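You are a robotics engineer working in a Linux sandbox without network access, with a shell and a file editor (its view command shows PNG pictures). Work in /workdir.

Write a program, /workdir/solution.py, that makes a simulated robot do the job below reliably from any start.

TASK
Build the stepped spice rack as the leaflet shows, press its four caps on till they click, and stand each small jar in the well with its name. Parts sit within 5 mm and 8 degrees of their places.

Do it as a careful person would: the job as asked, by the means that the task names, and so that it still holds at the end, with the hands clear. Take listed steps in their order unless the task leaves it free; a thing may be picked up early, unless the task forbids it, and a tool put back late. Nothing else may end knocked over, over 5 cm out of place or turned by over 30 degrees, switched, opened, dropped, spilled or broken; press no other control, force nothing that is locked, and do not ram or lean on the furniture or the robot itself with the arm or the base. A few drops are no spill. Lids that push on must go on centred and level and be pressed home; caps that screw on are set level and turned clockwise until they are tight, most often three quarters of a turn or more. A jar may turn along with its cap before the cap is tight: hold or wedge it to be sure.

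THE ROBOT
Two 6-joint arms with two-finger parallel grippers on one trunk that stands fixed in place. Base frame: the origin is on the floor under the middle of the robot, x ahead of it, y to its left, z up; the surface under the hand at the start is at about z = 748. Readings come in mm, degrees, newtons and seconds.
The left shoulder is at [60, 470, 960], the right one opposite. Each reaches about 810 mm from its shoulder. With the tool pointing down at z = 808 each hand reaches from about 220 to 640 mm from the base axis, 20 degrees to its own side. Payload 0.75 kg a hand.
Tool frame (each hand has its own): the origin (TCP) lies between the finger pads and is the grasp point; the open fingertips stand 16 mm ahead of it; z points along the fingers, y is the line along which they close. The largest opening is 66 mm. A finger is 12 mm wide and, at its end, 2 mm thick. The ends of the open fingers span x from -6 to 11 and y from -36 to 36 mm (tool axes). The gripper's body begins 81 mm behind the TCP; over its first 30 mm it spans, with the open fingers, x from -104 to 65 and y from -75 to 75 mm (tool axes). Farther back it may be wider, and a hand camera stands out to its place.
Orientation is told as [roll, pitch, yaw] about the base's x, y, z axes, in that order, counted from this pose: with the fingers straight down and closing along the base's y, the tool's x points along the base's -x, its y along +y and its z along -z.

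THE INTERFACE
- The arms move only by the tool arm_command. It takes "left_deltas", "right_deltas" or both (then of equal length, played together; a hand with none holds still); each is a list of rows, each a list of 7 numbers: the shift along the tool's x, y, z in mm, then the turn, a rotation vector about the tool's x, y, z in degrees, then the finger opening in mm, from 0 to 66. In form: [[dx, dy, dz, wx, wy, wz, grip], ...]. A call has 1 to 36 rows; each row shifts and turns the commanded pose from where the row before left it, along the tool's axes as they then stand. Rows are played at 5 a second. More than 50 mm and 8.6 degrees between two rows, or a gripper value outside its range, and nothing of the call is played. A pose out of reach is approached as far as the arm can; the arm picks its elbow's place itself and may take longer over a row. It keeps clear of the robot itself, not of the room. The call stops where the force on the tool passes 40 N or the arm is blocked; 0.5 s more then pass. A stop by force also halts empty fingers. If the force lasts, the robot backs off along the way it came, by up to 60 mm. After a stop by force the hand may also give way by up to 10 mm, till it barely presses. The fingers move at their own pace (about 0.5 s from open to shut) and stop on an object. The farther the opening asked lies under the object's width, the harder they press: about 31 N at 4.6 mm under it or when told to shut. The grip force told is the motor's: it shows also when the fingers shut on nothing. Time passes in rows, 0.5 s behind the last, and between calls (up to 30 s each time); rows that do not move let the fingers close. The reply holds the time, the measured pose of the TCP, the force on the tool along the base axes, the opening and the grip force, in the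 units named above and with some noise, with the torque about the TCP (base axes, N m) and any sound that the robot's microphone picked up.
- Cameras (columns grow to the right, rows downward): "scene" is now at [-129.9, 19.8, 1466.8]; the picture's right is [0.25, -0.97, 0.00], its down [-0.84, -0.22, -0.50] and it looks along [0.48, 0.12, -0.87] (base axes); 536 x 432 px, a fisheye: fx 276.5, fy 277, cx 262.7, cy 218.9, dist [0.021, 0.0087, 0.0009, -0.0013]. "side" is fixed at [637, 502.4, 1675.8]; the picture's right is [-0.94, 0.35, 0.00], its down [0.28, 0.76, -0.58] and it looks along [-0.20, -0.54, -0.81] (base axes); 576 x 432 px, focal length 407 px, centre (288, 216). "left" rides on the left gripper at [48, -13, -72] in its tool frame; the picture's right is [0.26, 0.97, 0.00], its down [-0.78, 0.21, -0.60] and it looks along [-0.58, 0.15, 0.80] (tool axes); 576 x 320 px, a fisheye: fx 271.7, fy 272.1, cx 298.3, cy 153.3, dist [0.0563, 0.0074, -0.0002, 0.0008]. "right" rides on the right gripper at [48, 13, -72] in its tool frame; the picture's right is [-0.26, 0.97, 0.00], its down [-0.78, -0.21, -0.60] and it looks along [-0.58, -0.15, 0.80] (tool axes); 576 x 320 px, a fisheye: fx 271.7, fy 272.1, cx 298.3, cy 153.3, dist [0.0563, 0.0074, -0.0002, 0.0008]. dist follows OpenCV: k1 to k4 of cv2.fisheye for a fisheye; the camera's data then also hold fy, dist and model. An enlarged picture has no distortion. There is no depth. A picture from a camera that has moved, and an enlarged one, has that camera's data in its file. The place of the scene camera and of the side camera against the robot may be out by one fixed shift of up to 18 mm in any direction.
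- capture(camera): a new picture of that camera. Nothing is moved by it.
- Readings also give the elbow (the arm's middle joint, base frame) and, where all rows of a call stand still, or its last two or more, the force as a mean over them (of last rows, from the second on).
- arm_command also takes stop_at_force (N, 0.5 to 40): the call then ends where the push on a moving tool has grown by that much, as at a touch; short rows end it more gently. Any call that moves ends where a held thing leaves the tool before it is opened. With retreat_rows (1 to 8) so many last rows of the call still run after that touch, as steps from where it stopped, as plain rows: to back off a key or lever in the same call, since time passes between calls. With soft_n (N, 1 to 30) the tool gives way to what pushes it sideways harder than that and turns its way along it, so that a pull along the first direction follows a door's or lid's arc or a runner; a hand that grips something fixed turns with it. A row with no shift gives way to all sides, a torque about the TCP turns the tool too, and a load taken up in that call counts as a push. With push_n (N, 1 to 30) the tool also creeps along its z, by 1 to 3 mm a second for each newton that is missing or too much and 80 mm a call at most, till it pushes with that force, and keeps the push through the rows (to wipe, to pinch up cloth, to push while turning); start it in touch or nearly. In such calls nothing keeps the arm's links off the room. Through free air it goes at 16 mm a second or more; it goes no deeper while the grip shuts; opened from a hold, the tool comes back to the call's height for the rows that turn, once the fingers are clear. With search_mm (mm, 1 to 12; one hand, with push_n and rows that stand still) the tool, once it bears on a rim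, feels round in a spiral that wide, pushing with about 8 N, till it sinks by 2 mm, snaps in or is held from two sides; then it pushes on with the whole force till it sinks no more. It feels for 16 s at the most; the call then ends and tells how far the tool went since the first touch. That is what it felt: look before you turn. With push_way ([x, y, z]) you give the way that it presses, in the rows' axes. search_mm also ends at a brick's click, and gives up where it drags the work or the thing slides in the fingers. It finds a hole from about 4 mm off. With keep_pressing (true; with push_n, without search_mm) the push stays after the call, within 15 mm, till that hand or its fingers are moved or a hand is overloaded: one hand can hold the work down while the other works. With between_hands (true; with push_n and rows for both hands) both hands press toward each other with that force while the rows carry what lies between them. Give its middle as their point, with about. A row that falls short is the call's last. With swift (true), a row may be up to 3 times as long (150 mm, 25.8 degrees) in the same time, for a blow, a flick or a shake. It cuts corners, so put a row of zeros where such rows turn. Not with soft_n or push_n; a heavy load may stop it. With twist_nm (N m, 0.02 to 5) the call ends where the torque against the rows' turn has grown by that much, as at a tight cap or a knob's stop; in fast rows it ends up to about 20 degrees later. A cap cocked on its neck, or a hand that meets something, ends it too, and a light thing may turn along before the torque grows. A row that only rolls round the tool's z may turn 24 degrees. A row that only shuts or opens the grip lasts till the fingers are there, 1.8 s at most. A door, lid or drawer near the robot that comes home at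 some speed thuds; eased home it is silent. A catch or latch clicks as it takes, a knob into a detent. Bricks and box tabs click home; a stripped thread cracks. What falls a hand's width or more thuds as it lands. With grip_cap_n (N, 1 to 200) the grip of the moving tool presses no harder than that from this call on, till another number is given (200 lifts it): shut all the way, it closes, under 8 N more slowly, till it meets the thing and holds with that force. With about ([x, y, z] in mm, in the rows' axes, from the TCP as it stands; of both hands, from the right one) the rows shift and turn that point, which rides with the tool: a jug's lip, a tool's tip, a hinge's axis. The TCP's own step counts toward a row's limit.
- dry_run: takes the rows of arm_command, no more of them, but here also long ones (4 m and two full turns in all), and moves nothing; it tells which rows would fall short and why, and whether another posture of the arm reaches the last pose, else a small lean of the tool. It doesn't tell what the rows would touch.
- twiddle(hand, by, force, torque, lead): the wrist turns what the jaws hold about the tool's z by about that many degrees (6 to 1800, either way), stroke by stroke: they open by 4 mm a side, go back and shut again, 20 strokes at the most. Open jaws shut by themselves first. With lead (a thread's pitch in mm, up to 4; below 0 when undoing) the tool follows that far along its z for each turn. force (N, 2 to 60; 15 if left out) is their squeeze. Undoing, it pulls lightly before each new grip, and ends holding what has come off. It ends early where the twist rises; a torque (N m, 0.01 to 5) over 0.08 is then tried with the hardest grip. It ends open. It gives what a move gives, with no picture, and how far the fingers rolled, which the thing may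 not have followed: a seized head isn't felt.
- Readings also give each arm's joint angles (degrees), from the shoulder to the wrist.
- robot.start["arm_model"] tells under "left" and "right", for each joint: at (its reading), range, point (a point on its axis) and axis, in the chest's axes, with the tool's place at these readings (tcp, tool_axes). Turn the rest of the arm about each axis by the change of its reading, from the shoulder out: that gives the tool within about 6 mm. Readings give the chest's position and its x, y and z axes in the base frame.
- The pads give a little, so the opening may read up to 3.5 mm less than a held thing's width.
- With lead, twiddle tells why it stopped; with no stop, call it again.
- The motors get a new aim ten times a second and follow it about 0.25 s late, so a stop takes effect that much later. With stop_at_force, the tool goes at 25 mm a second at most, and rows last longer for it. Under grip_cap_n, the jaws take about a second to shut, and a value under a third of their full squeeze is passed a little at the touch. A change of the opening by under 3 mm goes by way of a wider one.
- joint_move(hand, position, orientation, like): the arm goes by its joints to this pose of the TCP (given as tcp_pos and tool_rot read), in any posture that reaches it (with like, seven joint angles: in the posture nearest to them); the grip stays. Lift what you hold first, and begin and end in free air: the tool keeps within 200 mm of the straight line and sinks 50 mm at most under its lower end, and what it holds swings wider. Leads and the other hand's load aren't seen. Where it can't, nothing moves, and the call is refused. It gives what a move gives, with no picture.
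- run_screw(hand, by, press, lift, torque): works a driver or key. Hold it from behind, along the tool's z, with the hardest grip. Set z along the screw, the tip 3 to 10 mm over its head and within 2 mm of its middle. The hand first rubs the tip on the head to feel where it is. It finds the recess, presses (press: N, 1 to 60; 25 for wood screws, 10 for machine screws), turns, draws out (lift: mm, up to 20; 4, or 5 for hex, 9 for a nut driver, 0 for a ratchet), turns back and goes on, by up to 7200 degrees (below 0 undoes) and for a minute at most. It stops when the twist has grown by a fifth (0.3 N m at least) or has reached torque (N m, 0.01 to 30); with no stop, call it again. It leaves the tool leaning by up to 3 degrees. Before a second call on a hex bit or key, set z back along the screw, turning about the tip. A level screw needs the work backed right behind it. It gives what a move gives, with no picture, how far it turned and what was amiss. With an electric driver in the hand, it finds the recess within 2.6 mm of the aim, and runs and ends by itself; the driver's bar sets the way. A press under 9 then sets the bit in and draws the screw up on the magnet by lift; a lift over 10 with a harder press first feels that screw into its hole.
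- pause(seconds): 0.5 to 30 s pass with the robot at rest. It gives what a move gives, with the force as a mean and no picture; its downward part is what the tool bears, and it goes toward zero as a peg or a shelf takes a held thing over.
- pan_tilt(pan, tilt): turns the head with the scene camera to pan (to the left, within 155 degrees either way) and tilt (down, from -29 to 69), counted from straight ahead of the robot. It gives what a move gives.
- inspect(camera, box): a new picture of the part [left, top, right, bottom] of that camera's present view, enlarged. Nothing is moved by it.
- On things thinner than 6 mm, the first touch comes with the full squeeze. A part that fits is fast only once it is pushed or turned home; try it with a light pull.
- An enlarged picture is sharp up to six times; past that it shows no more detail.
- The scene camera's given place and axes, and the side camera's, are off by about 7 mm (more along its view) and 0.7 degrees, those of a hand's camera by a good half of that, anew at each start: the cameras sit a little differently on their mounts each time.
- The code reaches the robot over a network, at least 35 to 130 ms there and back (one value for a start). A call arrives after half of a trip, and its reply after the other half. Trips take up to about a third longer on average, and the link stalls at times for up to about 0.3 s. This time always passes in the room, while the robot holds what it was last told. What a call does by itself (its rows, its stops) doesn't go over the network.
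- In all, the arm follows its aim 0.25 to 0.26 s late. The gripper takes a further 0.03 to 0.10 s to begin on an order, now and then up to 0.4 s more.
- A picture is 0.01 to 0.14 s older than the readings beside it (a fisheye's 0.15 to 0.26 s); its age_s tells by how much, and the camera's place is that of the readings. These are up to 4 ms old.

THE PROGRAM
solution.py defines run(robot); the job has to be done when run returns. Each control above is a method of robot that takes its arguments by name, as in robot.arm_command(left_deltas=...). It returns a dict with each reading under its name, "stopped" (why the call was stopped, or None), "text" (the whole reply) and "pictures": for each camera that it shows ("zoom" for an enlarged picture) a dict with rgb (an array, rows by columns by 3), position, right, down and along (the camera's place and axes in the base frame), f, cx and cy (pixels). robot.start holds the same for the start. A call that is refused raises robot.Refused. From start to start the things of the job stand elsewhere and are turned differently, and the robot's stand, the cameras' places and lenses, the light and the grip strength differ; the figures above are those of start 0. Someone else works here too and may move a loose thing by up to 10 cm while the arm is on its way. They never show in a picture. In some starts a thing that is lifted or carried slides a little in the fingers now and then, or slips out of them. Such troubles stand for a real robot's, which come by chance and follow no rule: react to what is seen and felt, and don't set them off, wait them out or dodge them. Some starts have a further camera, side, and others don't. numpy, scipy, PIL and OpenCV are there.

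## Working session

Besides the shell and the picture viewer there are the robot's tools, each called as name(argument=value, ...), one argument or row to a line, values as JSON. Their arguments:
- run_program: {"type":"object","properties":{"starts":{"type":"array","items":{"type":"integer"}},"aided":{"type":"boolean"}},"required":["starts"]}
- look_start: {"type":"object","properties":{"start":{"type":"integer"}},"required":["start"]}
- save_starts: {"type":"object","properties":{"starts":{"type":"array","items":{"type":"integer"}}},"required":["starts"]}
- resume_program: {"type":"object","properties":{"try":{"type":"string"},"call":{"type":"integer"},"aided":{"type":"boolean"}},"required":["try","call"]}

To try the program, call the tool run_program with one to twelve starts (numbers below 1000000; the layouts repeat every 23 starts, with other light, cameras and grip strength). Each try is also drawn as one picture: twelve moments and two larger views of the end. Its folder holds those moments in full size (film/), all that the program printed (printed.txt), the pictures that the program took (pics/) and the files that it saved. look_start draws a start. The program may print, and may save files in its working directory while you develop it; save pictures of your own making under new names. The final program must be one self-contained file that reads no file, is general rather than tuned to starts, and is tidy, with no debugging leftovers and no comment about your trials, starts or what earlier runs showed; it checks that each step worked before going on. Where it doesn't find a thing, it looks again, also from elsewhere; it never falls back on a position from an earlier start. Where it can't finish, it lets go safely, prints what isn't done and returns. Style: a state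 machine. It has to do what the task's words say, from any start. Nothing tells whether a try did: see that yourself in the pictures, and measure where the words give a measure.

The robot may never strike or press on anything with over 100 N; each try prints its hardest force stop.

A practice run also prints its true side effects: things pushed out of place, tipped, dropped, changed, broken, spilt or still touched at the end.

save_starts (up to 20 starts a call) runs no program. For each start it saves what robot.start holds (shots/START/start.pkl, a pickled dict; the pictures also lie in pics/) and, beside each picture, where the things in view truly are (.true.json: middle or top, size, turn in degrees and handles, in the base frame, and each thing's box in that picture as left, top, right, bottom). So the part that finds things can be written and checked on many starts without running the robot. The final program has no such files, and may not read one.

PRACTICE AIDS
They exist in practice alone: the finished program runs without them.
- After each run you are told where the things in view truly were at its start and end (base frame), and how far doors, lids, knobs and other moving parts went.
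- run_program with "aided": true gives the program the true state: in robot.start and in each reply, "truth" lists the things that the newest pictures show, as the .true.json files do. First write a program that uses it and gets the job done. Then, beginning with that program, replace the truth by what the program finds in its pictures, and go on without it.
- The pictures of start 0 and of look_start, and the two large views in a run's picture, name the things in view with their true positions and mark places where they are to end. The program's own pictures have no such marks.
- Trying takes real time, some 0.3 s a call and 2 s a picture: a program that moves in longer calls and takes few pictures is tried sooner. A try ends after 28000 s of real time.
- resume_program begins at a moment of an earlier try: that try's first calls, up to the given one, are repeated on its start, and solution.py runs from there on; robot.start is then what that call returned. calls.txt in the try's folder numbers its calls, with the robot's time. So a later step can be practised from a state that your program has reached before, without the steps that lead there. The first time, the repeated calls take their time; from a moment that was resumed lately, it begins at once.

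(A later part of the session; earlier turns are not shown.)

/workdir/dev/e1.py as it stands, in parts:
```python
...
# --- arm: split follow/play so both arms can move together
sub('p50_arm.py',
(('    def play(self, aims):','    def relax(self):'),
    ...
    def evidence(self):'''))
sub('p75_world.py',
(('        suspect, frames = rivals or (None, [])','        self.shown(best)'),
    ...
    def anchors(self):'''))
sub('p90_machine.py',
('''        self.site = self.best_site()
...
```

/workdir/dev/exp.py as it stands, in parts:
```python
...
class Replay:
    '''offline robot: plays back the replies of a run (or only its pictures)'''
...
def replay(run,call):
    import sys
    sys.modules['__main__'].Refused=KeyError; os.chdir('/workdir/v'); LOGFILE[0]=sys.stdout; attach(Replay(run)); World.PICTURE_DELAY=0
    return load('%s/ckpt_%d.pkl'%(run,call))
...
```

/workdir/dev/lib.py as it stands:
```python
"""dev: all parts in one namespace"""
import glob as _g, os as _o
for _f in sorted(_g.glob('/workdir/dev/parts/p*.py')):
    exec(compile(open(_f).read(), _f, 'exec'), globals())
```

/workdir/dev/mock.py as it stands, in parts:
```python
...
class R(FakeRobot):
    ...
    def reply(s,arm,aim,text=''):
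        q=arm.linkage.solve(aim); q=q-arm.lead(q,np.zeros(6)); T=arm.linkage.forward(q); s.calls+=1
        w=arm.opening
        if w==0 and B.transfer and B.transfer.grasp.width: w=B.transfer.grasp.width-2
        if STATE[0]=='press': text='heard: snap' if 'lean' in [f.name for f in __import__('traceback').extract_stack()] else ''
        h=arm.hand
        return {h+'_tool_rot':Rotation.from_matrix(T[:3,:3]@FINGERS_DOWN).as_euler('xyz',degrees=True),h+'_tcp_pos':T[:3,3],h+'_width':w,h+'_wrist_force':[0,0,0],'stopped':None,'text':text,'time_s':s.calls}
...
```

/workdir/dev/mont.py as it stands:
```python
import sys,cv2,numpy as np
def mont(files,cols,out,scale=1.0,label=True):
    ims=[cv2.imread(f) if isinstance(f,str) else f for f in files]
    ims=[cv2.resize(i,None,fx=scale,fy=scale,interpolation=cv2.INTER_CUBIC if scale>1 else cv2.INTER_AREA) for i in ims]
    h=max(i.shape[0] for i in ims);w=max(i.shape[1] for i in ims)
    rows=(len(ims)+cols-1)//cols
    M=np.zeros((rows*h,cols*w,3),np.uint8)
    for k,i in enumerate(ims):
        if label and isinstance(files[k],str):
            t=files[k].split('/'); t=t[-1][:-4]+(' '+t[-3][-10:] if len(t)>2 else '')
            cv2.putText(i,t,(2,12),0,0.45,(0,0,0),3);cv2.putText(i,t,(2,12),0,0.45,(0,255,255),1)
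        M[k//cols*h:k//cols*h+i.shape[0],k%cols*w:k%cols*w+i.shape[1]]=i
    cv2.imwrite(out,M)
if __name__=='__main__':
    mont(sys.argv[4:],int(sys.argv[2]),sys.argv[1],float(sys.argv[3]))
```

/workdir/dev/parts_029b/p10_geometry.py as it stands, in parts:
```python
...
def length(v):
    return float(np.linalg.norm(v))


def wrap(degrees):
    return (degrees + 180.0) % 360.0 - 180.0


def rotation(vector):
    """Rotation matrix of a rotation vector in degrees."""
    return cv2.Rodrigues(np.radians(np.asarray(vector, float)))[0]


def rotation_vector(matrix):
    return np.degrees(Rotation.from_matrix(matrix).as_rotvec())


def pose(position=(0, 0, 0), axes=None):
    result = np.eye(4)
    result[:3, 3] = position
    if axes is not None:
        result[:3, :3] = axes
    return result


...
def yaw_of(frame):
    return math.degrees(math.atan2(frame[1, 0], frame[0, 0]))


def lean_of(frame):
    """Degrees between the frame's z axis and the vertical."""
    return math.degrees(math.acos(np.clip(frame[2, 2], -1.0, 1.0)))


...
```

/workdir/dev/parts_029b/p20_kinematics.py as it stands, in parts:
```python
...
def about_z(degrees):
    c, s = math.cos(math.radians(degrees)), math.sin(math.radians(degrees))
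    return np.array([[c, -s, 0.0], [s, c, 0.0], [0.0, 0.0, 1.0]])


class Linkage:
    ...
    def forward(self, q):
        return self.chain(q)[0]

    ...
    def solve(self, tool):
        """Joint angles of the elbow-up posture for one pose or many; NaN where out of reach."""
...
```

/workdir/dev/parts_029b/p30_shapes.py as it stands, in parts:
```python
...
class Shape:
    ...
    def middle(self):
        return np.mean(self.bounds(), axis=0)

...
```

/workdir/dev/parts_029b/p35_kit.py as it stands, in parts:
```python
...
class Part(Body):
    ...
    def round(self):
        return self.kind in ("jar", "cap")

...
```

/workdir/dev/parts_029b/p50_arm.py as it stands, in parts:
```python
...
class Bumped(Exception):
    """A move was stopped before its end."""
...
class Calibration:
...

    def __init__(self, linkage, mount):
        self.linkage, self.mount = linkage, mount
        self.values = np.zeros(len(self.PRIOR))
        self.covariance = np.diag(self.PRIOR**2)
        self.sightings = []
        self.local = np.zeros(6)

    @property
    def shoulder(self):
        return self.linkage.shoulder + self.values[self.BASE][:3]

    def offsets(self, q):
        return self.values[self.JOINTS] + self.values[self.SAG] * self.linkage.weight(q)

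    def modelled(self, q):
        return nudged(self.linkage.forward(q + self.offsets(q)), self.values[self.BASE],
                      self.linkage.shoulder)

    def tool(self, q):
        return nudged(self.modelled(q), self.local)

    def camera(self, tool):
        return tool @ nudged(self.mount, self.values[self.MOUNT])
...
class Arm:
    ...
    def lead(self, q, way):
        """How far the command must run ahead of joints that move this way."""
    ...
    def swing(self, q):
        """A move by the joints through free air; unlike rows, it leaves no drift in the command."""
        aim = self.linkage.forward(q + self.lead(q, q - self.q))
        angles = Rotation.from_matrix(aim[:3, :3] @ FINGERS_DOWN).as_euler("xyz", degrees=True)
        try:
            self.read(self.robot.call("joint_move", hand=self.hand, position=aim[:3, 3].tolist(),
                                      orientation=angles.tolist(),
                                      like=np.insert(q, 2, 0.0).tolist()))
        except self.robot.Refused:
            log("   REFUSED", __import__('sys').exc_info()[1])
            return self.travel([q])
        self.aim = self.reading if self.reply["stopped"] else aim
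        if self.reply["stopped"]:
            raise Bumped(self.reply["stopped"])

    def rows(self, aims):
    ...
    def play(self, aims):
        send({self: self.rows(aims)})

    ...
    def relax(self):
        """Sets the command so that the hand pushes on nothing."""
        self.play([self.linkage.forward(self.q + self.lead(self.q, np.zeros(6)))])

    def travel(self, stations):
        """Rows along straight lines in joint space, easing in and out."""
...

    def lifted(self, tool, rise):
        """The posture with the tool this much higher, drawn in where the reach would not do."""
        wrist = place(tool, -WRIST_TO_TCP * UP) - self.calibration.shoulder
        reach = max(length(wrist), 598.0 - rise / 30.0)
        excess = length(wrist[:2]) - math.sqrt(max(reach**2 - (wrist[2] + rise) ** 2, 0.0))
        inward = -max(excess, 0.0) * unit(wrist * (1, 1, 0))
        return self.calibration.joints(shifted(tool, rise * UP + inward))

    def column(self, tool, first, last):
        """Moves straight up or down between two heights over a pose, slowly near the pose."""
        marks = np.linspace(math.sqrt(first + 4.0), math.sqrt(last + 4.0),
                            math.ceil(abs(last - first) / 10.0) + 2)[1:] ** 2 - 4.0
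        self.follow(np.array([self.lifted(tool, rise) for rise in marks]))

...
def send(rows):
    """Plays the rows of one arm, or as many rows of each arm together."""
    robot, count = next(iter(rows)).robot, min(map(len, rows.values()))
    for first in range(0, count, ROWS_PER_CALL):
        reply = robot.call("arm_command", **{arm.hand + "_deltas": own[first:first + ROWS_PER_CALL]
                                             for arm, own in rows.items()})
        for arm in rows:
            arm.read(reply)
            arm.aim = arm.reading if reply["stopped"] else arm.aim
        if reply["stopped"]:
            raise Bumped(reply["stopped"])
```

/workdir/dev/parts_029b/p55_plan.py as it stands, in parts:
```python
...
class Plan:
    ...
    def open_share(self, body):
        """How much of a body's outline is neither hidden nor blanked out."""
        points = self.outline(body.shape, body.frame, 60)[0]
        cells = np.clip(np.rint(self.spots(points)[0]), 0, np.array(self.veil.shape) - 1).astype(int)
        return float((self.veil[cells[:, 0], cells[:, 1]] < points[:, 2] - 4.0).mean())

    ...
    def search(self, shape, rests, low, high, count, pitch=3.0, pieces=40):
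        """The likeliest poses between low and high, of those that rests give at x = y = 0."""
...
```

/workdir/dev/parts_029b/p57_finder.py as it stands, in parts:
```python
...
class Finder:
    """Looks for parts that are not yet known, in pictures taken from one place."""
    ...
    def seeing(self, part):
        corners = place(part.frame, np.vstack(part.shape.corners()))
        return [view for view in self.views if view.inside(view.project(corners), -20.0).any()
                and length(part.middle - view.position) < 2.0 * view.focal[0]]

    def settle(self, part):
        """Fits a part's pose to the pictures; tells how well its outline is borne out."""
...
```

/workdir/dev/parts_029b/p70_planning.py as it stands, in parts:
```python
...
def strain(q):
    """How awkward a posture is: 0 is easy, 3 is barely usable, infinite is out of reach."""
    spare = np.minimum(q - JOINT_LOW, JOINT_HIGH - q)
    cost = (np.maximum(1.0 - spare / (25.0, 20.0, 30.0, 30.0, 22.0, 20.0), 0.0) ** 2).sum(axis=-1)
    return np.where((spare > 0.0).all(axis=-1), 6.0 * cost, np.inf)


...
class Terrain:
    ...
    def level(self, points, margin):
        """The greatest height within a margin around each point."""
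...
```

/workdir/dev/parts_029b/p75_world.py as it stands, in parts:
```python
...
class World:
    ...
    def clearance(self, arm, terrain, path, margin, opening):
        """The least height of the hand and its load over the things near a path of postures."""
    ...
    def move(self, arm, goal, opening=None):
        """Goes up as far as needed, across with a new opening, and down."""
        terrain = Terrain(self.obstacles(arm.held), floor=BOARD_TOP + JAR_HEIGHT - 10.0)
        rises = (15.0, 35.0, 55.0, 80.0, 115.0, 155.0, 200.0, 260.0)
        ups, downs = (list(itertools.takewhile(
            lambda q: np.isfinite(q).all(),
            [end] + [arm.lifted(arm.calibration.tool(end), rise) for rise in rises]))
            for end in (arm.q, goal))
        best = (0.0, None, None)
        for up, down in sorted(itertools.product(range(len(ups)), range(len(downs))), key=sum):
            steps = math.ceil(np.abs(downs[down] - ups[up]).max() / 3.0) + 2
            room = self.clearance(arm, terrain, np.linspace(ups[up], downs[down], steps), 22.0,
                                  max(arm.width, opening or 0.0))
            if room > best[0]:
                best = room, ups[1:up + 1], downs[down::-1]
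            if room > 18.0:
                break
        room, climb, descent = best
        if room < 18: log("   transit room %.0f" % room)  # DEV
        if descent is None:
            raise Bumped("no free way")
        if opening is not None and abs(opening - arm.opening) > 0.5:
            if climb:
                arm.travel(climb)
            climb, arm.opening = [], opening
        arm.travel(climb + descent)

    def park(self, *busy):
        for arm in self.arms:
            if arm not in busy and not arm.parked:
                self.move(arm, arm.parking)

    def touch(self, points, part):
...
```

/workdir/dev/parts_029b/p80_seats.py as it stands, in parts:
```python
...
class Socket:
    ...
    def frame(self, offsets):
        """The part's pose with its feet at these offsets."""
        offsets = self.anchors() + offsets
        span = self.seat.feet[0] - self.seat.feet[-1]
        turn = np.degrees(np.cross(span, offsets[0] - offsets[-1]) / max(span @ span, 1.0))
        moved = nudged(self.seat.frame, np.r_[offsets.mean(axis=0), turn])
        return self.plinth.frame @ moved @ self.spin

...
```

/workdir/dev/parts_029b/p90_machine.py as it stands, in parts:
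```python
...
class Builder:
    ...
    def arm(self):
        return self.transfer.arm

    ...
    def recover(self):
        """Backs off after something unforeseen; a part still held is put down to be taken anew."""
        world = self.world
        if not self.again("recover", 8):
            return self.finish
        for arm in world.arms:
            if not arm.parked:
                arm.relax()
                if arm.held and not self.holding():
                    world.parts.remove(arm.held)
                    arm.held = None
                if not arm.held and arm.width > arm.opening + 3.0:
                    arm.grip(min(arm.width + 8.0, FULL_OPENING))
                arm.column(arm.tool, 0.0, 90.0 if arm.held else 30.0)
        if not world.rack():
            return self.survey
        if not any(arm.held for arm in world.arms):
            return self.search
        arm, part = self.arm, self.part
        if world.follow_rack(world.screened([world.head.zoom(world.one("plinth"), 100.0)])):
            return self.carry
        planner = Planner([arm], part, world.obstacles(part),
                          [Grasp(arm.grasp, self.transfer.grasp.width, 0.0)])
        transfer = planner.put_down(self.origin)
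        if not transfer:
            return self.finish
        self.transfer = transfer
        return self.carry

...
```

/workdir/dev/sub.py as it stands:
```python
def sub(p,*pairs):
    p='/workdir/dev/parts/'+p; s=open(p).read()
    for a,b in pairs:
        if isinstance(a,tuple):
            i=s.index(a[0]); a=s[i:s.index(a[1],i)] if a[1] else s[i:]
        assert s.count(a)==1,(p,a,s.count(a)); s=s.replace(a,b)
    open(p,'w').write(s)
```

View /workdir/v/a.png

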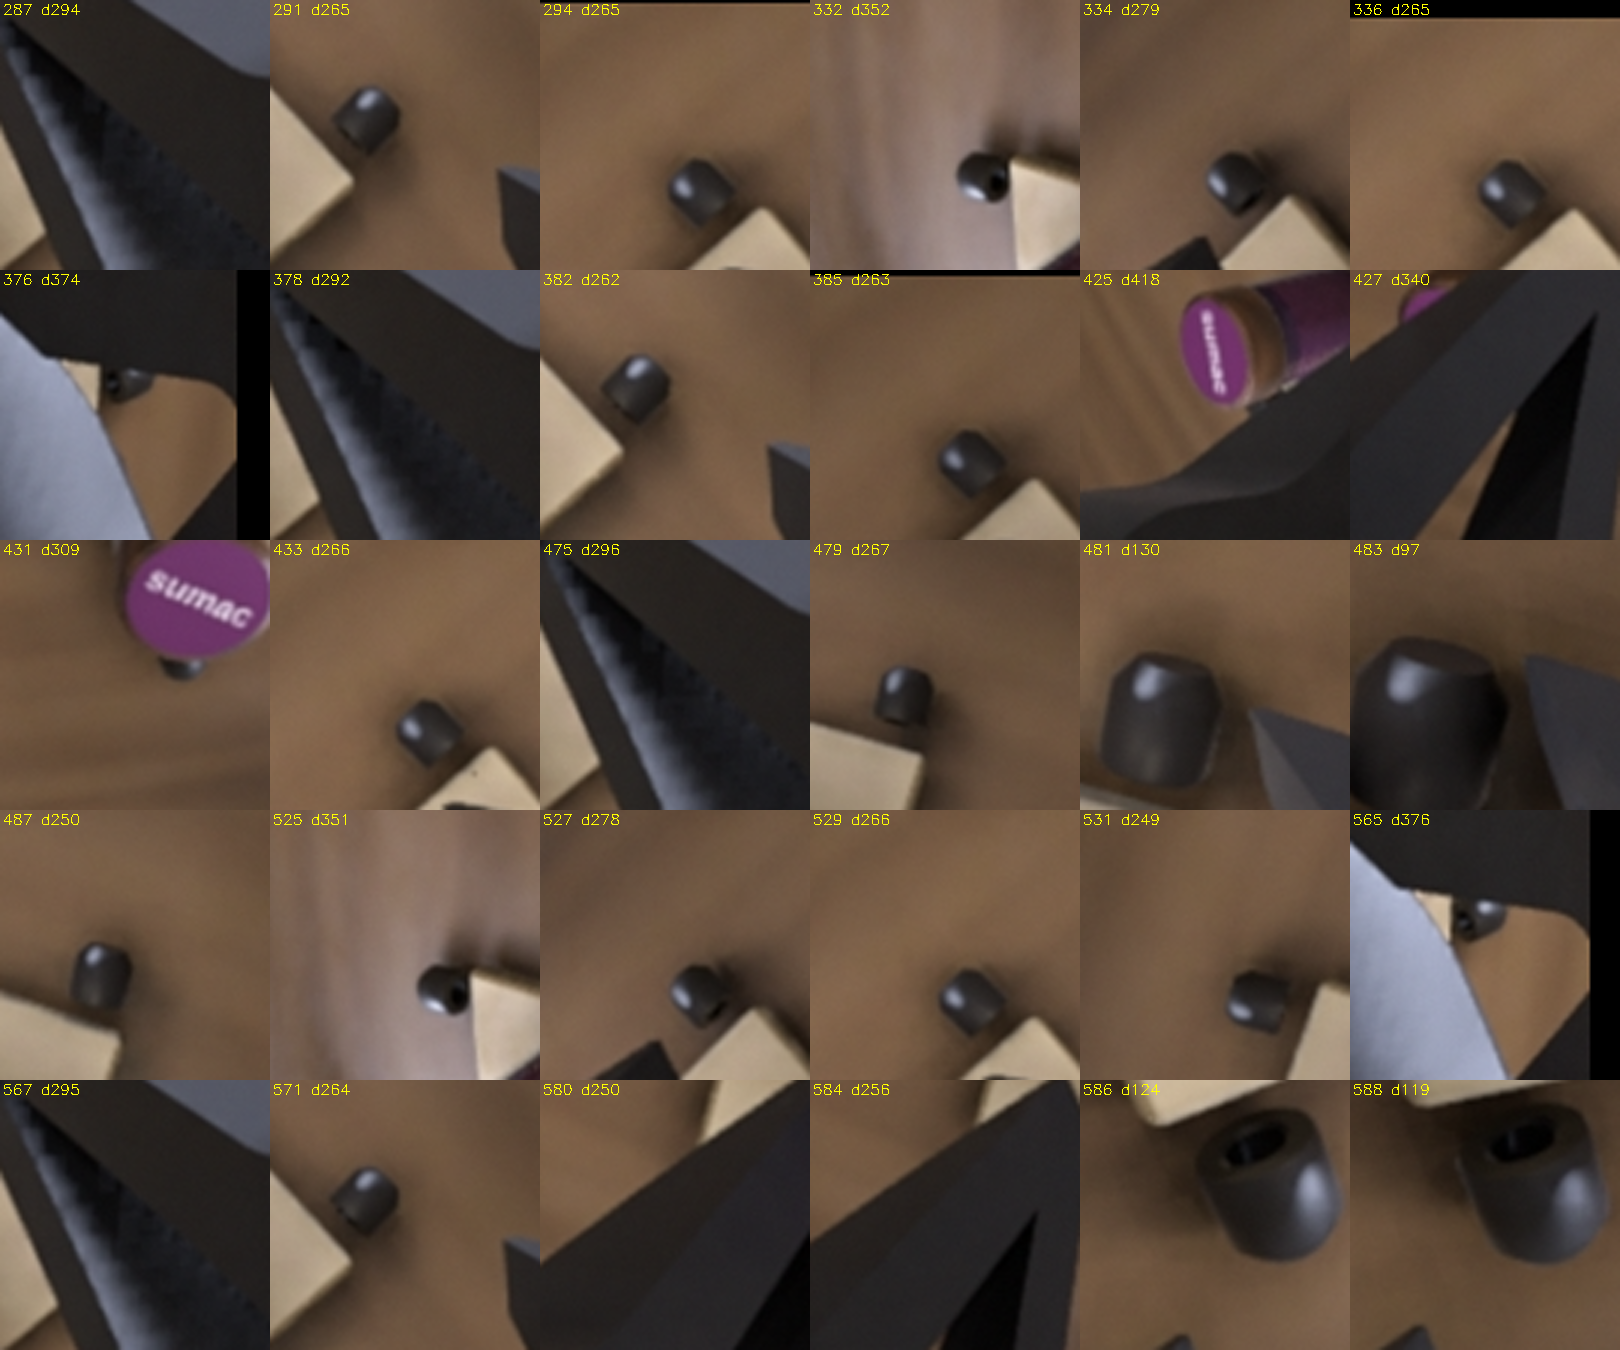

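```bash
cd /workdir/dev; cat parts/p55_plan.py | sed -n 1,100p; cat > t50.py <<'E'
from exp import *
import sys
B,name=replay('029_start90',int(sys.argv[1]))
W=B.world
om=Finder.merit
def merit(self,part,names):
    f0=part.frame.copy(); m=om(self,part,names)
    if length(part.middle[:2]-(690,-390))<30: print('   cand',f0[:3,3].round(),round(lean_of(f0)),round(yaw_of(f0)),'->',part.middle.round(),round(lean_of(part.frame)),'merit %.2f'%m,getattr(part,'why',None),'open %.2f'%self.plan.open_share(part),'settle %.2f'%self.settle(part),len(self.seeing(part)))
    return m
Finder.merit=merit
B.search()
E
python t50.py 251 2>&1 | tail -60
```

```text
# ----------------------------------------------------------------------------------------------
# Searching pictures for a shape that may be anywhere
# ----------------------------------------------------------------------------------------------

class Plan:
    """The edges in pictures taken from one place, redrawn as a map at the board's level."""

    STEP, TURNS, CELL = 1.5, 8, 60
    HIDDEN = 0.3

    def __init__(self, views, low, high):
        self.views, self.eye, self.low = views, views[0].position, np.array(low, float)
        xs, ys = (np.arange(a, b, self.STEP) for a, b in zip(low, high))
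        grid = np.stack(np.broadcast_arrays(xs[:, None], ys, BOARD_TOP), axis=-1)
        slopes, best = np.zeros((2, len(xs), len(ys), 3), np.float32), np.full(grid.shape[:2], 3.0)
        for view in views:
            pixels = view.project(grid)
            inset = np.minimum(pixels, (view.width - 1, view.height - 1) - pixels).min(axis=2)
            tone, better = np.log(view.sample(view.tone, pixels)), inset > best
            for axis in (0, 1):
                slopes[axis][better] = cv2.Scharr(tone, -1, axis, 1 - axis, scale=1 / 32)[better]
            best = np.maximum(best, inset)
        power = [((slopes[0] * math.cos(a) + slopes[1] * math.sin(a)) ** 2).mean(axis=2)
                 for a in np.arange(self.TURNS) * math.pi / self.TURNS]
        self.edges = np.zeros((self.TURNS, len(xs), len(ys)), np.float32)
        for turn, edges in enumerate(self.edges):
            clear = np.sqrt(np.maximum(power[turn] - power[turn - self.TURNS // 2], 0.0))
            clear = np.maximum(clear - 0.7 * cv2.blur(clear, (9, 9)), 0.0)
            edges[:] = cv2.dilate(clear / (clear + 0.015), np.ones((3, 3)))
        self.veil = np.where(best > 3.0, -np.inf, np.inf).astype(np.float32)
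        for body, margin in views[0].screens:
            self.cover(body, margin)

    def spots(self, points):
        """Map cells on which the points fall, and by how much their height magnifies them."""
        scale = (self.eye[2] - BOARD_TOP) / np.maximum(self.eye[2] - points[:, 2:], 5.0)
        return (self.eye[:2] + (points[:, :2] - self.eye[:2]) * scale - self.low) / self.STEP, scale

    def cover(self, body, margin=1.5, wholly=False):
        """Notes below which height a known body hides things, or blanks its place out wholly."""
        for corners in body.shape.corners():
            points = place(body.frame, corners)
            hull = ConvexHull(points).equations
            (top, left), (bottom, right) = (np.clip(end(self.spots(points)[0], axis=0) + pad, 0,
                                                    self.veil.shape).astype(int)
                                            for end, pad in ((np.min, -3), (np.max, 4)))
            cells = np.mgrid[top:bottom, left:right].transpose(1, 2, 0) * self.STEP + self.low
            rays = np.concatenate([cells, np.full_like(cells[..., :1], BOARD_TOP)], -1) - self.eye
            rate = rays @ hull[:, :3].T + 1e-9
            share = (margin - hull[:, :3] @ self.eye - hull[:, 3]) / rate
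            enter = np.where(rate < 0.0, share, -np.inf).max(axis=2)
            hit = enter < np.where(rate > 0.0, share, np.inf).min(axis=2)
            veil = self.veil[top:bottom, left:right]
            veil[hit] = np.inf if wholly else np.maximum(veil, self.eye[2] + enter * rays[..., 2])[hit]

    def open_share(self, body):
        """How much of a body's outline is neither hidden nor blanked out."""
        points = self.outline(body.shape, body.frame, 60)[0]
        cells = np.clip(np.rint(self.spots(points)[0]), 0, np.array(self.veil.shape) - 1).astype(int)
        return float((self.veil[cells[:, 0], cells[:, 1]] < points[:, 2] - 4.0).mean())

    def outline(self, shape, frame, pieces):
        """Middles and ends of the pieces of outline that face the camera."""
        eye = place(inverse(frame), self.eye)
        extent = length(np.subtract(*shape.bounds()))
        points, halves = shape.outline(eye, length(eye), 3.0 * extent / pieces)
        seen = ~shape.blocks(eye, points, -0.25)
        return place(frame, points[seen]), place(frame, (points + halves)[seen])

    def scores(self, shape, frame, offsets, pieces):
        """The mean edge strength under the outline, with the frame moved by each pair of offsets."""
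        points, ends = self.outline(shape, frame, pieces)
        spots, scale = self.spots(points)
        along = self.spots(ends)[0] - spots
        turn = np.rint(np.arctan2(along[:, 0], -along[:, 1]) * self.TURNS / math.pi).astype(int)
        rows, columns = (np.clip(np.rint(spots[:, [axis]] + scale * offsets[axis] / self.STEP), 0,
                                 self.veil.shape[axis] - 1).astype(int) for axis in (0, 1))
        cells = rows[:, :, None] * self.veil.shape[1] + columns[:, None, :]
        found = self.edges.take(cells + (turn % self.TURNS * self.veil.size)[:, None, None])
        found[self.veil.take(cells) > np.float32(points[:, 2, None, None] - 4.0)] = self.HIDDEN
        return found.mean(axis=0)

    def search(self, shape, rests, low, high, count, pitch=3.0, pieces=40):
        """The likeliest poses between low and high, of those that rests give at x = y = 0."""
        ticks = [np.arange(a, b, pitch) for a, b in zip(low, high)]
        found = []
        for xs, ys in itertools.product(*(np.array_split(t, math.ceil(len(t) / self.CELL))
                                          for t in ticks)):
            middle = np.array([xs.mean(), ys.mean(), 0.0])
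            offsets = xs - middle[0], ys - middle[1]
            scores = np.array([self.scores(shape, shifted(rest, middle), offsets, pieces)
                               for rest in rests])
            top = scores.max(axis=0)
            for i, j in zip(*np.nonzero(top >= cv2.dilate(top, np.ones((5, 5))))):
                found.append((top[i, j], rests[scores[:, i, j].argmax()], (xs[i], ys[j], 0.0)))
        found.sort(key=lambda entry: -entry[0])
        return [shifted(rest, offset) for _, rest, offset in found[:count]]
  rack [(0.95, [1.1, -0.9, -0.1]), (0.47, [-5.6, -0.6, -0.1]), (0.87, [1.2, -0.9, -0.2])]
   cand [ 689. -387.  748.] 0 0 -> [ 688. -389.  756.] 0 merit 0.48 (0.4807692307692308, np.float64(0.0)) open 0.73 settle 0.45 1
   cand [ 682. -383.  757.] 90 -30 -> [ 688. -388.  757.] 90 merit 0.41 (0.5128205128205128, np.float64(0.46566986797970666)) open 0.74 settle 0.58 1
   look 65 sup 0.91 262 | cam (1.2 -1.3 0.2 0.1 0.2 -0.1)
   look 66 sup 0.83 274 | cam (-0.1 0.8 0.6 -0.1 0.1 0.1)
   look 67 sup 0.83 379 | cam (0.8 0.5 0 -0.2 0.2 0)
   look 68 sup 0.90 257 | cam (0.4 0.2 -0.6 0.1 0 -0.1)
   look 69 sup 0.93 56 | cam (0 -0.6 -0.7 -0.1 -0.1 -0.2)
   look 70 sup 0.61 45 | cam (-0.2 0.2 1.1 0.1 0 0.1)
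   look 71 sup 0.31 12 | cam (0.2 -0.3 0.2 0 -0.1 -0.1)
   look 72 sup 0.87 60 | cam (-0.7 -0.3 -0.5 0 0.1 0.1)
   look 73 sup 0.82 249 | cam (2.4 -0.9 -0.1 0.2 0.3 -0.2)
   look 74 sup 0.86 245 | cam (-1.3 -1.2 -0.3 0.1 0 0.1)
   look 75 sup 0.81 240 | cam (0.7 0.1 0.2 -0.1 0 -0.1)
   look 76 sup 0.79 391 | cam (0.6 0.1 -1.0 0 0.1 -0.1)
   cand [ 680. -376.  748.] 0 0 -> [ 677. -375.  756.] 0 merit 0.00 None open 1.00 settle 0.29 2
   cand [ 673. -381.  757.] 90 30 -> [ 676. -378.  757.] 90 merit 0.28 (0.3769230769230769, np.float64(1.4927202918399114)) open 1.00 settle 0.45 2
   cand [ 680. -364.  748.] 0 0 -> [ 682. -366.  757.] 0 merit 0.00 None open 1.00 settle 0.25 2
   cand [ 673. -368.  757.] 90 30 -> [ 679. -364.  757.] 90 merit 0.00 None open 1.00 settle 0.12 2
   cand [ 663. -389.  760.] 0 0 -> [ 664. -391.  769.] 0 merit 0.00 None open 1.00 settle 0.25 2
   cand [ 656. -393.  769.] 90 30 -> [ 663. -390.  769.] 90 merit 0.42 (0.5208333333333334, np.float64(0.0)) open 1.00 settle 0.52 2
   look 77 sup 0.84 224 | cam (0.9 0.1 1.1 -0.1 0.1 0.2)
   look 78 sup 0.82 382 | cam (-1.1 0.2 -0.1 0 -0.2 -0.1)
   cand [ 688. -392.  748.] 0 0 -> [ 688. -390.  756.] 0 merit 0.48 (0.4830917874396135, np.float64(1.2799341150212356)) open 1.00 settle 0.56 2
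   cand [ 662. -396.  760.] 0 0 -> [ 662. -396.  768.] 0 merit 0.00 None open 1.00 settle 0.26 2
   look 79 sup 0.75 174 | cam (0.5 0.5 0 -0.2 0.1 -0.1)
   cand [ 684. -392.  748.] 0 0 -> [ 684. -392.  756.] 0 merit 0.42 (0.42105263157894735, np.float64(1.3502216636079494)) open 1.00 settle 0.48 2
   cand [ 663. -389.  760.] 0 0 -> [ 662. -390.  768.] 0 merit 0.38 (0.375, np.float64(0.0)) open 1.00 settle 0.43 2
   cand [ 656. -385.  769.] 90 -30 -> [ 662. -390.  769.] 90 merit 0.00 None open 1.00 settle 0.41 2
```

```bash
cd /workdir/dev; for r in 029_start78 029_start90 029_start13; do sed -n '1,/^missing/p' ../runs/$r/log.txt | cut -c1-130; done; python - <<'E'
import glob,re,numpy as np
for run in sorted(glob.glob('/workdir/runs/02[569]_start*')):
    s=[]
    for l in open(run+'/log.txt'):
        if l.startswith('front'): break
        m=re.match(r'   look \d+ sup ([\d.]+) (\d+)',l)
        if m: s.append(m.group(1)[1:])
    print(run[-11:],*s)
E
```

```text
[survey call 0 t 0 cpu 1 real 0]
   look 1 sup 0.89 168 | cam (-13.2 -6.2 0.7 -0.9 -1.9 2.8)
   look 2 sup 0.83 242 | cam (-0.5 -4.9 0.2 0.2 0.4 0)
   look 3 sup 0.73 228 | cam (0.2 -0.4 -1.2 0.1 -0.1 0)
   look 4 sup 0.94 325 | cam (-0.9 2.0 -1.3 -0.5 -0.1 -0.1)
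   look 5 sup 0.90 295 | cam (-1.3 2.0 -2.1 0 0 0)
   look 6 sup 0.95 190 | cam (-0.9 0.7 1.9 0.2 -0.3 0.2)
   look 7 sup 0.89 235 | cam (-0.3 -3.0 0.4 0.8 0 -0.2)
   look 8 sup 0.87 213 | cam (-0.5 0.6 -0.3 -0.2 -0.1 0.1)
   look 9 sup 0.73 113 | cam (-14.4 -7.2 14.0 -1.4 -0.3 0.3)
   look 10 sup 0.81 155 | cam (16.7 -2.1 -6.6 1.1 2.2 -0.6)
   look 11 sup 0.54 171 | cam (-4.0 -4.8 -2.4 0.1 -0.3 0.3)
   look 12 sup 0.58 188 | cam (0.2 4.2 -2.3 1.2 0.8 -0.8)
   look 13 sup 0.37 119 | cam (-3.2 -0.3 0.2 -0.5 -0.8 -0.1)
   look 14 sup 0.35 83 | cam (1.4 -2.2 -0.2 -0.4 0 0)
   look 15 sup 0.30 98 | cam (-0.1 -3.1 0.7 0.3 0.3 -0.2)
   look 16 sup 0.38 119 | cam (-1.8 -1.5 -1.5 -0.6 0.4 0.2)
front [0.6  0.62]
missing {}
[survey call 0 t 0 cpu 2 real 0]
   look 1 sup 0.90 192 | cam (-1.5 14.0 -6.0 -1.1 0.4 1.7)
   look 2 sup 0.88 230 | cam (0.1 4.7 1.4 -0.9 0.1 -0.3)
   look 3 sup 0.90 239 | cam (-1.0 1.5 0.2 -0.2 -0.6 0.2)
   look 4 sup 0.94 325 | cam (2.1 1.9 -2.0 -0.1 0.3 0)
   look 5 sup 0.97 334 | cam (-3.2 1.0 -0.3 0.2 -0.4 -0.1)
   look 6 sup 0.87 220 | cam (1.1 0.1 -0.2 0.1 0.1 -0.2)
   look 7 sup 0.95 166 | cam (0 -0.2 -1.3 -0.1 0.1 0.2)
   look 8 sup 0.98 173 | cam (0.1 -0.5 0.7 0.1 0.1 0)
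   look 9 sup 0.82 135 | cam (-2.6 11.0 2.1 2.1 0.5 0.2)
   look 10 sup 0.85 132 | cam (6.4 -2.1 -0.7 0.7 0 -0.4)
   look 11 sup 0.85 188 | cam (1.3 2.7 -0.4 -0.1 -0.2 0)
   look 12 sup 0.82 374 | cam (-0.1 1.3 0.1 -0.2 0.4 0)
   look 13 sup 0.76 248 | cam (0.4 0.5 -0.7 -0.1 0.2 -0.1)
   look 14 sup 0.80 296 | cam (0.4 -0.1 1.6 -0.1 0 0.1)
   look 15 sup 0.76 246 | cam (-1.3 0.2 -1.0 -0.1 -0.2 0)
   look 16 sup 0.75 275 | cam (0.6 -0.5 -0.3 0.1 0.2 0.1)
front [0.46]
missing {}
025_start13 .93 .88 .89 .92 .97 .91 .94 .94 .86 .86 .84 .81 .76 .81 .75 .75
025_start46 .97 .90 .94 .96 .93 .96 .96 .89 .89 .86 .86 .84 .84 .81 .83
025_start48 .85 .84 .77 .91 .89 .92 .93 .83 .88 .85 .80 .87 .81 .72 .77 .77
025_start51 .77 .75 .81 .82 .77 .67 .73 .74 .88 .79 .75 .75 .67 .75 .81
025_start52 .81 .82 .79 .80 .93 .90 .86 .90 .88 .81 .90 .85 .87 .80 .85 .80
025_start61 .95 .86 .77 .90 .96 .90 .89 .92 .85 .86 .87 .77 .68 .76 .70 .72
025_start62 .92 .87 .80 .97 .91 .86 .90 .84 .88 .77 .79 .68 .76
025_start65 .83 .81 .87 .92 .88 .88 .89 .82 .81 .92 .71 .75
026_start30 .50 .87 .84 .86 .81 .83 .84 .74 .84 .81 .85 .82 .80 .76
026_start37 .80 .81 .90 .90 .89 .87 .85 .96 .77 .76 .76 .80 .71
026_start38 .90 .77 .75 .87 .94 .86 .86 .91 .88 .88 .84 .84 .72 .69 .81
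026_start46 .97 .87 .94 .95 .99 .97 .95 .90 .89 .84 .86 .85 .86 .80 .83
026_start48 .85 .85 .85 .94 .91 .91 .95 .84 .88 .82 .79 .82 .78 .78 .77 .74
026_start51 .78 .77 .82 .82 .76 .68 .74 .72 .88 .78 .75 .79 .71 .76 .87
026_start62 .91 .84 .79 .96 .92 .87 .89 .85 .89 .80 .79 .76 .71
026_start65 .81 .81 .87 .92 .89 .83 .91 .84 .79 .90 .72 .77
029_start13 .90 .88 .90 .94 .97 .87 .95 .98 .82 .85 .85 .82 .76 .80 .76 .75
029_start62 .89 .86 .80 .95 .92 .86 .91 .88 .92 .81 .81 .70 .75
029_start65 .83 .81 .87 .92 .86 .89 .88 .85 .81 .90 .65 .64
029_start70 .93 .83 .86 .86 .95 .92 .89 .94 .93 .85 .88 .89 .76 .72 .68 .79
029_start76 .80 .80 .82 .87 .76 .58 .75 .89 .81 .81 .85 .78 .75 .77 .69
029_start78 .89 .83 .73 .94 .90 .95 .89 .87 .73 .81 .54 .58 .37 .35 .30 .38
029_start79 .81 .76 .90 .90 .89 .85 .91 .89 .86 .78 .81 .79 .79 .84 .82
029_start83 .85 .85 .85 .92 .86 .80 .83 .82 .82 .78 .79 .83 .73
029_start84 .90 .81 .92 .87 .92 .95 .94 .93 .92 .93 .88 .78 .80 .80 .77 .76
029_start90
```

```bash
cd /workdir/dev; python - <<'E'
import cv2,numpy as np
from mont import mont
from exp import *
R=Replay('029_start84'); ims=[]
ns=[n for n in range(196,214) if n in R.P and 'left' in R.P[n]]
print(ns)
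for n in ns: ims.append(cv2.resize(cv2.imread(R.P[n])[50:180,215:365],None,fx=2.4,fy=2.4,interpolation=cv2.INTER_CUBIC))
ims+= [ims[0]*0]*(6-len(ims))
for k in range(48,54): ims.append(cv2.resize(cv2.imread('/workdir/runs/029_start84/fit%03d.jpg'%k)[50:180,215:365],None,fx=2.4,fy=2.4,interpolation=cv2.INTER_CUBIC))
ims=[np.uint8(255*(i/255.)**0.6) for i in ims]
mont(ims,6,'/workdir/v/a.png')
E
sed -n '/insert call 200/,/check call 212/p' ../runs/029_start84/log.txt | cut -c1-150
```

```text
[196, 201, 204, 206, 210, 213]
[insert call 200 t 521 cpu 335 real 2078]
   look 49 sup 0.90 127 | cap 0.87 13 w0.71 (0.1 -0.5 0 -0.1 1.2 0) | plinth 0.93 99 w0.72 (-1.0 -2.7 0 0 0 0) | side 1.00 5 w1.00 (-0.1 0 0 0 0 0) | 
  hover miss 0 [[0.3, 0.4, 0.3]]
  felt [[-2.7, 0.9, 6.8]]
      own 0.66 0.47 7 w0.31
      rival 0.58 0.50 6 w0.31 [-3.1, 0.7, -5.3, 0.3, -1.4, 0.4]
      rival 0.72 0.67 6 w0.29 [-1.2, -1.3, 1.2, 1.3, -5.5, 0.4]
      rival 0.72 0.67 6 w0.29 [-0.7, -0.9, 3.2, 1.1, -4.8, 0.4]
      rival 0.57 0.53 8 w0.19 [1.4, -0.6, -3.8, 0.1, -4.1, 0.1]
      rival 1.36 1.00 6 w1.00 [0.5, -1.3, -8.1, 0.6, -5.7, 0.1]
   look 50 sup 0.85 96 | cap 1.00 6 w1.00 (0 0.7 0 0 -0.2 0) | plinth 0.85 77 w0.57 (-0.5 -1.1 0 0 0 -0.1) | side 1.00 8 w1.00 (0 0 0 0 0 0) | cam (-0
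  IN? True [[-3.1, 0.7, -2.8]]
[insert call 205 t 529 cpu 337 real 2107]
      own 0.90 0.69 9 w0.36
      rival 0.71 0.62 8 w0.33 [-1.1, -0.9, -4.1, 0.1, -0.9, 0.2]
      rival 0.80 0.67 8 w0.42 [-0.4, -0.2, -0.2, -0.4, 1.3, 0.3]
      rival 0.80 0.67 8 w0.42 [-0.2, -0.3, -0.6, -0.5, 0.2, 0.2]
   look 51 sup 0.79 103 | cap 0.69 9 w0.36 (-0.7 0.2 0.2 -0.9 6.9 0) | plinth 0.81 79 w0.62 (0 0.7 0 0 0 -0.2) | side 1.00 5 w1.00 (0.1 0 0 0 0 0) | c
  hover miss 0 [[0.5, 1.2, -1.4]]
  hover miss 0 [[0.3, 0.6, -0.8]]
  felt [[-1.0, -0.8, 0.4]]
      own 0.67 0.58 7 w0.11
      rival 0.58 0.56 5 w0.23 [-1.4, -1.6, 1.0, 0.3, -3.1, 0.0]
      rival 0.72 0.67 6 w0.29 [0.1, 0.0, 9.1, 0.6, -4.6, 0.0]
      rival 1.16 0.92 11 w0.65 [-1.9, -1.1, 1.0, -2.7, 7.3, -0.1]
      rival 1.16 0.92 11 w0.65 [-1.8, -1.2, 0.8, -2.7, 6.8, -0.1]
      rival 0.97 0.77 10 w0.54 [3.4, 1.9, 1.4, 3.1, -21.3, 0.1]
   look 52 sup 0.89 85 | cap 1.00 12 w1.00 (-0.1 0.4 0.5 -0.7 0.4 0) | plinth 0.91 59 w0.66 (-0.4 -0.3 0 0 0 0.1) | side 1.00 4 w1.00 (0.1 0 0 0 0 0) 
  IN? True [[0.1, -0.3, 0.9]]
[check call 212 t 538 cpu 339 real 2136]
```

View /workdir/v/a.png

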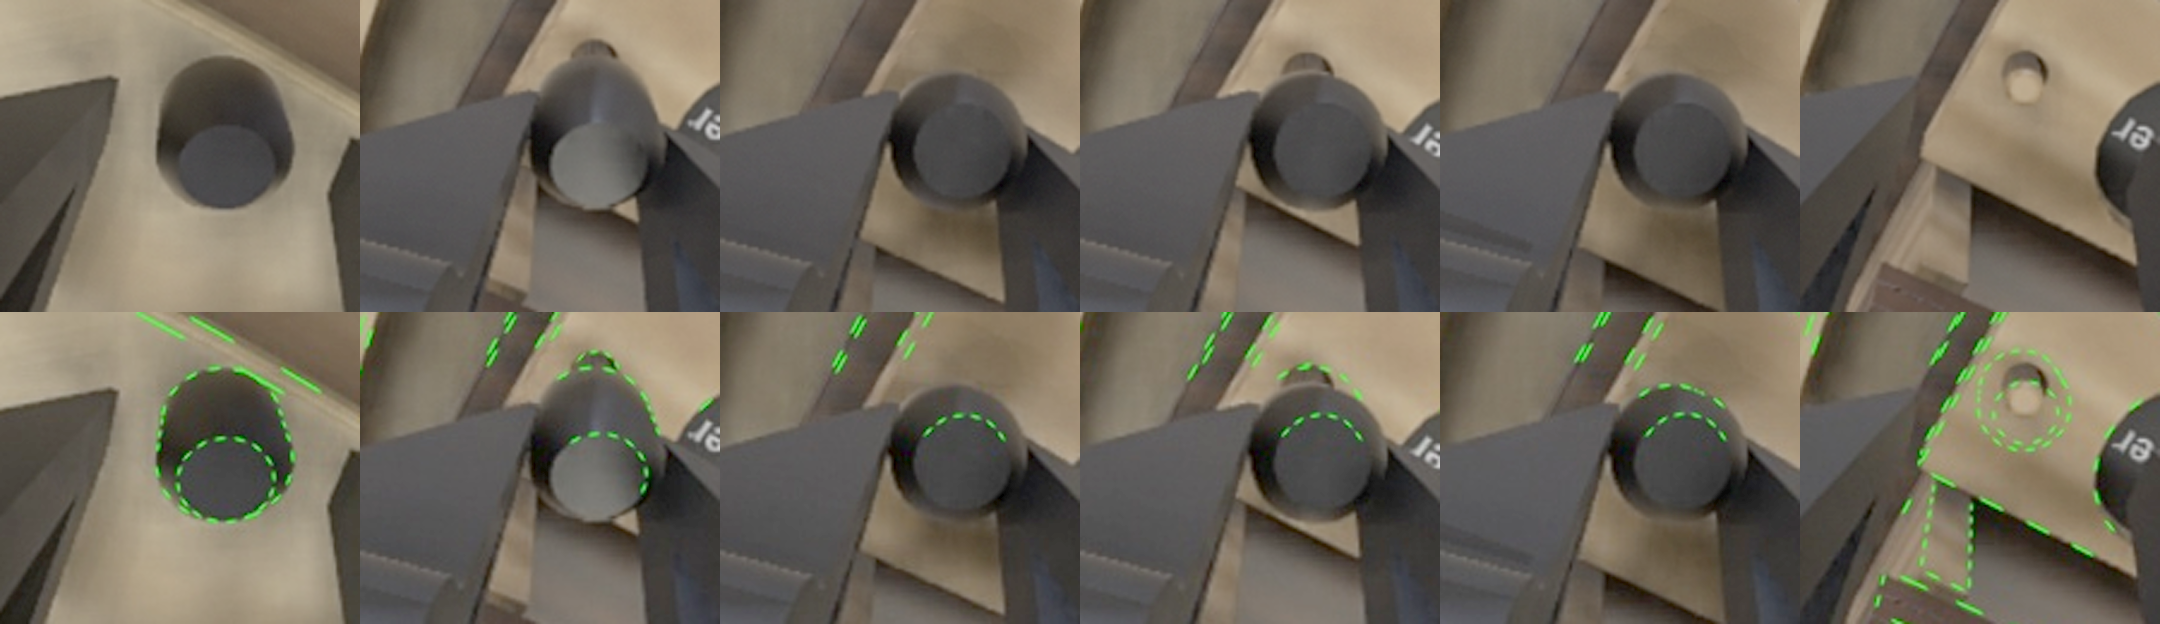

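```bash
cd /workdir/dev; cat sub.py; python - <<'E'
from sub import sub
# 1: command after a stop
sub('p50_arm.py',
('''        self.aim = self.reading if self.reply["stopped"] else aim
        if self.reply["stopped"]:
            raise Bumped(self.reply["stopped"])
''','''        self.aim = self.idle if self.reply["stopped"] else aim
        if self.reply["stopped"]:
            raise Bumped(self.reply["stopped"])
'''),
('''            arm.aim = arm.reading if reply["stopped"] else arm.aim
''','''            arm.aim = arm.idle if reply["stopped"] else arm.aim
'''),
('''        self.play([self.linkage.forward(self.q + self.lead(self.q, np.zeros(6)))])
''','''        self.play([self.idle])
'''),
('''    @property
    def parked(self):
''','''    @property
    def idle(self):
        """The command under which the arm stays where it is and pushes on nothing."""
        return self.linkage.forward(self.q + self.lead(self.q, np.zeros(6)))

    @property
    def parked(self):
'''),
('''    def lifted(self, tool, rise):
''','''    def crossing(self, start, end, laps):
        """Postures between two: straight in the joints, or, with laps given, with the load level.

        The level way turns the tool about the vertical, the short way round or with a lap more.
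        """
        path = np.linspace(start, end, math.ceil(np.abs(end - start).max() / 3.0) + 2)
        if laps is None:
            return path
        tools = np.array([self.linkage.forward(q) for q in path])
        first, last = tools[0, :3, :3], tools[-1, :3, :3]
        turn = wrap(yaw_of(last[:, 1:]) - yaw_of(first[:, 1:]))
        turn -= laps * math.copysign(360.0, turn)
        rest = rotation_vector(about_z(-turn) @ last @ first.T)
        for tool, share in zip(tools, np.linspace(0.0, 1.0, len(tools))):
            axes = about_z(share * turn) @ rotation(share * rest) @ first
            tool[:] = pose(tool[:3, 3] + WRIST_TO_TCP * (axes[:, 2] - tool[:3, 2]), axes)
        path = self.linkage.solve(tools)
        smooth = np.isfinite(strain(path[2:-2])).all() and np.abs(np.diff(path, axis=0)).max() < 20.0
        return path if smooth else None

    def lifted(self, tool, rise):
'''))
sub('p75_world.py',
(('''        best = (0.0, None, None)
''','''    def park(self, *busy):'''),
'''        best = (0.0, None, None)
        heights = sorted(itertools.product(range(len(ups)), range(len(downs))), key=sum)
        for laps, (up, down) in itertools.product((None, 0, 1), heights):
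            across = arm.crossing(ups[up], downs[down], laps)
            room = 0.0 if across is None else self.clearance(arm, terrain, across, 22.0,
                                                             max(arm.width, opening or 0.0))
            if room > best[0]:
                best = room, ups[1:up + 1], [*across[1:], *downs[:down][::-1]]
            if room > 18.0:
                break
        room, climb, descent = best
        if room < 18 or laps is not None: log("   transit room %.0f" % room, laps)  # DEV
        if descent is None:
            raise Bumped("no free way")
        if opening is not None and abs(opening - arm.opening) > 0.5:
            if climb:
                arm.travel(climb)
            climb, arm.opening = [], opening
        arm.travel(climb + descent)
        if length((arm.linkage.forward(goal) - arm.reading)[:3, 3]) > 6.0:
            log("   DRIFT", (arm.linkage.forward(goal) - arm.reading)[:3, 3])
            arm.swing(goal)

'''))
sub('p90_machine.py',
('''                arm.column(arm.tool, 0.0, 90.0 if arm.held else 30.0)
''','''                arm.column(arm.tool, 0.0, 90.0 if arm.held else 30.0)
                arm.swing(arm.q)
'''))
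E
sed -n '/def move/,/def park/p' parts/p75_world.py
```

```text
def sub(p,*pairs):
    p='/workdir/dev/parts/'+p; s=open(p).read()
    for a,b in pairs:
        if isinstance(a,tuple):
            i=s.index(a[0]); a=s[i:s.index(a[1],i)] if a[1] else s[i:]
        assert s.count(a)==1,(p,a,s.count(a)); s=s.replace(a,b)
    open(p,'w').write(s)
    def move(self, arm, goal, opening=None):
        """Goes up as far as needed, across with a new opening, and down."""
        terrain = Terrain(self.obstacles(arm.held), floor=BOARD_TOP + JAR_HEIGHT - 10.0)
        rises = (15.0, 35.0, 55.0, 80.0, 115.0, 155.0, 200.0, 260.0)
        ups, downs = (list(itertools.takewhile(
            lambda q: np.isfinite(q).all(),
            [end] + [arm.lifted(arm.calibration.tool(end), rise) for rise in rises]))
            for end in (arm.q, goal))
        best = (0.0, None, None)
        heights = sorted(itertools.product(range(len(ups)), range(len(downs))), key=sum)
        for laps, (up, down) in itertools.product((None, 0, 1), heights):
            across = arm.crossing(ups[up], downs[down], laps)
            room = 0.0 if across is None else self.clearance(arm, terrain, across, 22.0,
                                                             max(arm.width, opening or 0.0))
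            if room > best[0]:
                best = room, ups[1:up + 1], [*across[1:], *downs[:down][::-1]]
            if room > 18.0:
                break
        room, climb, descent = best
        if room < 18 or laps is not None: log("   transit room %.0f" % room, laps)  # DEV
        if descent is None:
            raise Bumped("no free way")
        if opening is not None and abs(opening - arm.opening) > 0.5:
            if climb:
                arm.travel(climb)
            climb, arm.opening = [], opening
        arm.travel(climb + descent)
        if length((arm.linkage.forward(goal) - arm.reading)[:3, 3]) > 6.0:
            log("   DRIFT", (arm.linkage.forward(goal) - arm.reading)[:3, 3])
            arm.swing(goal)

    def park(self, *busy):
```

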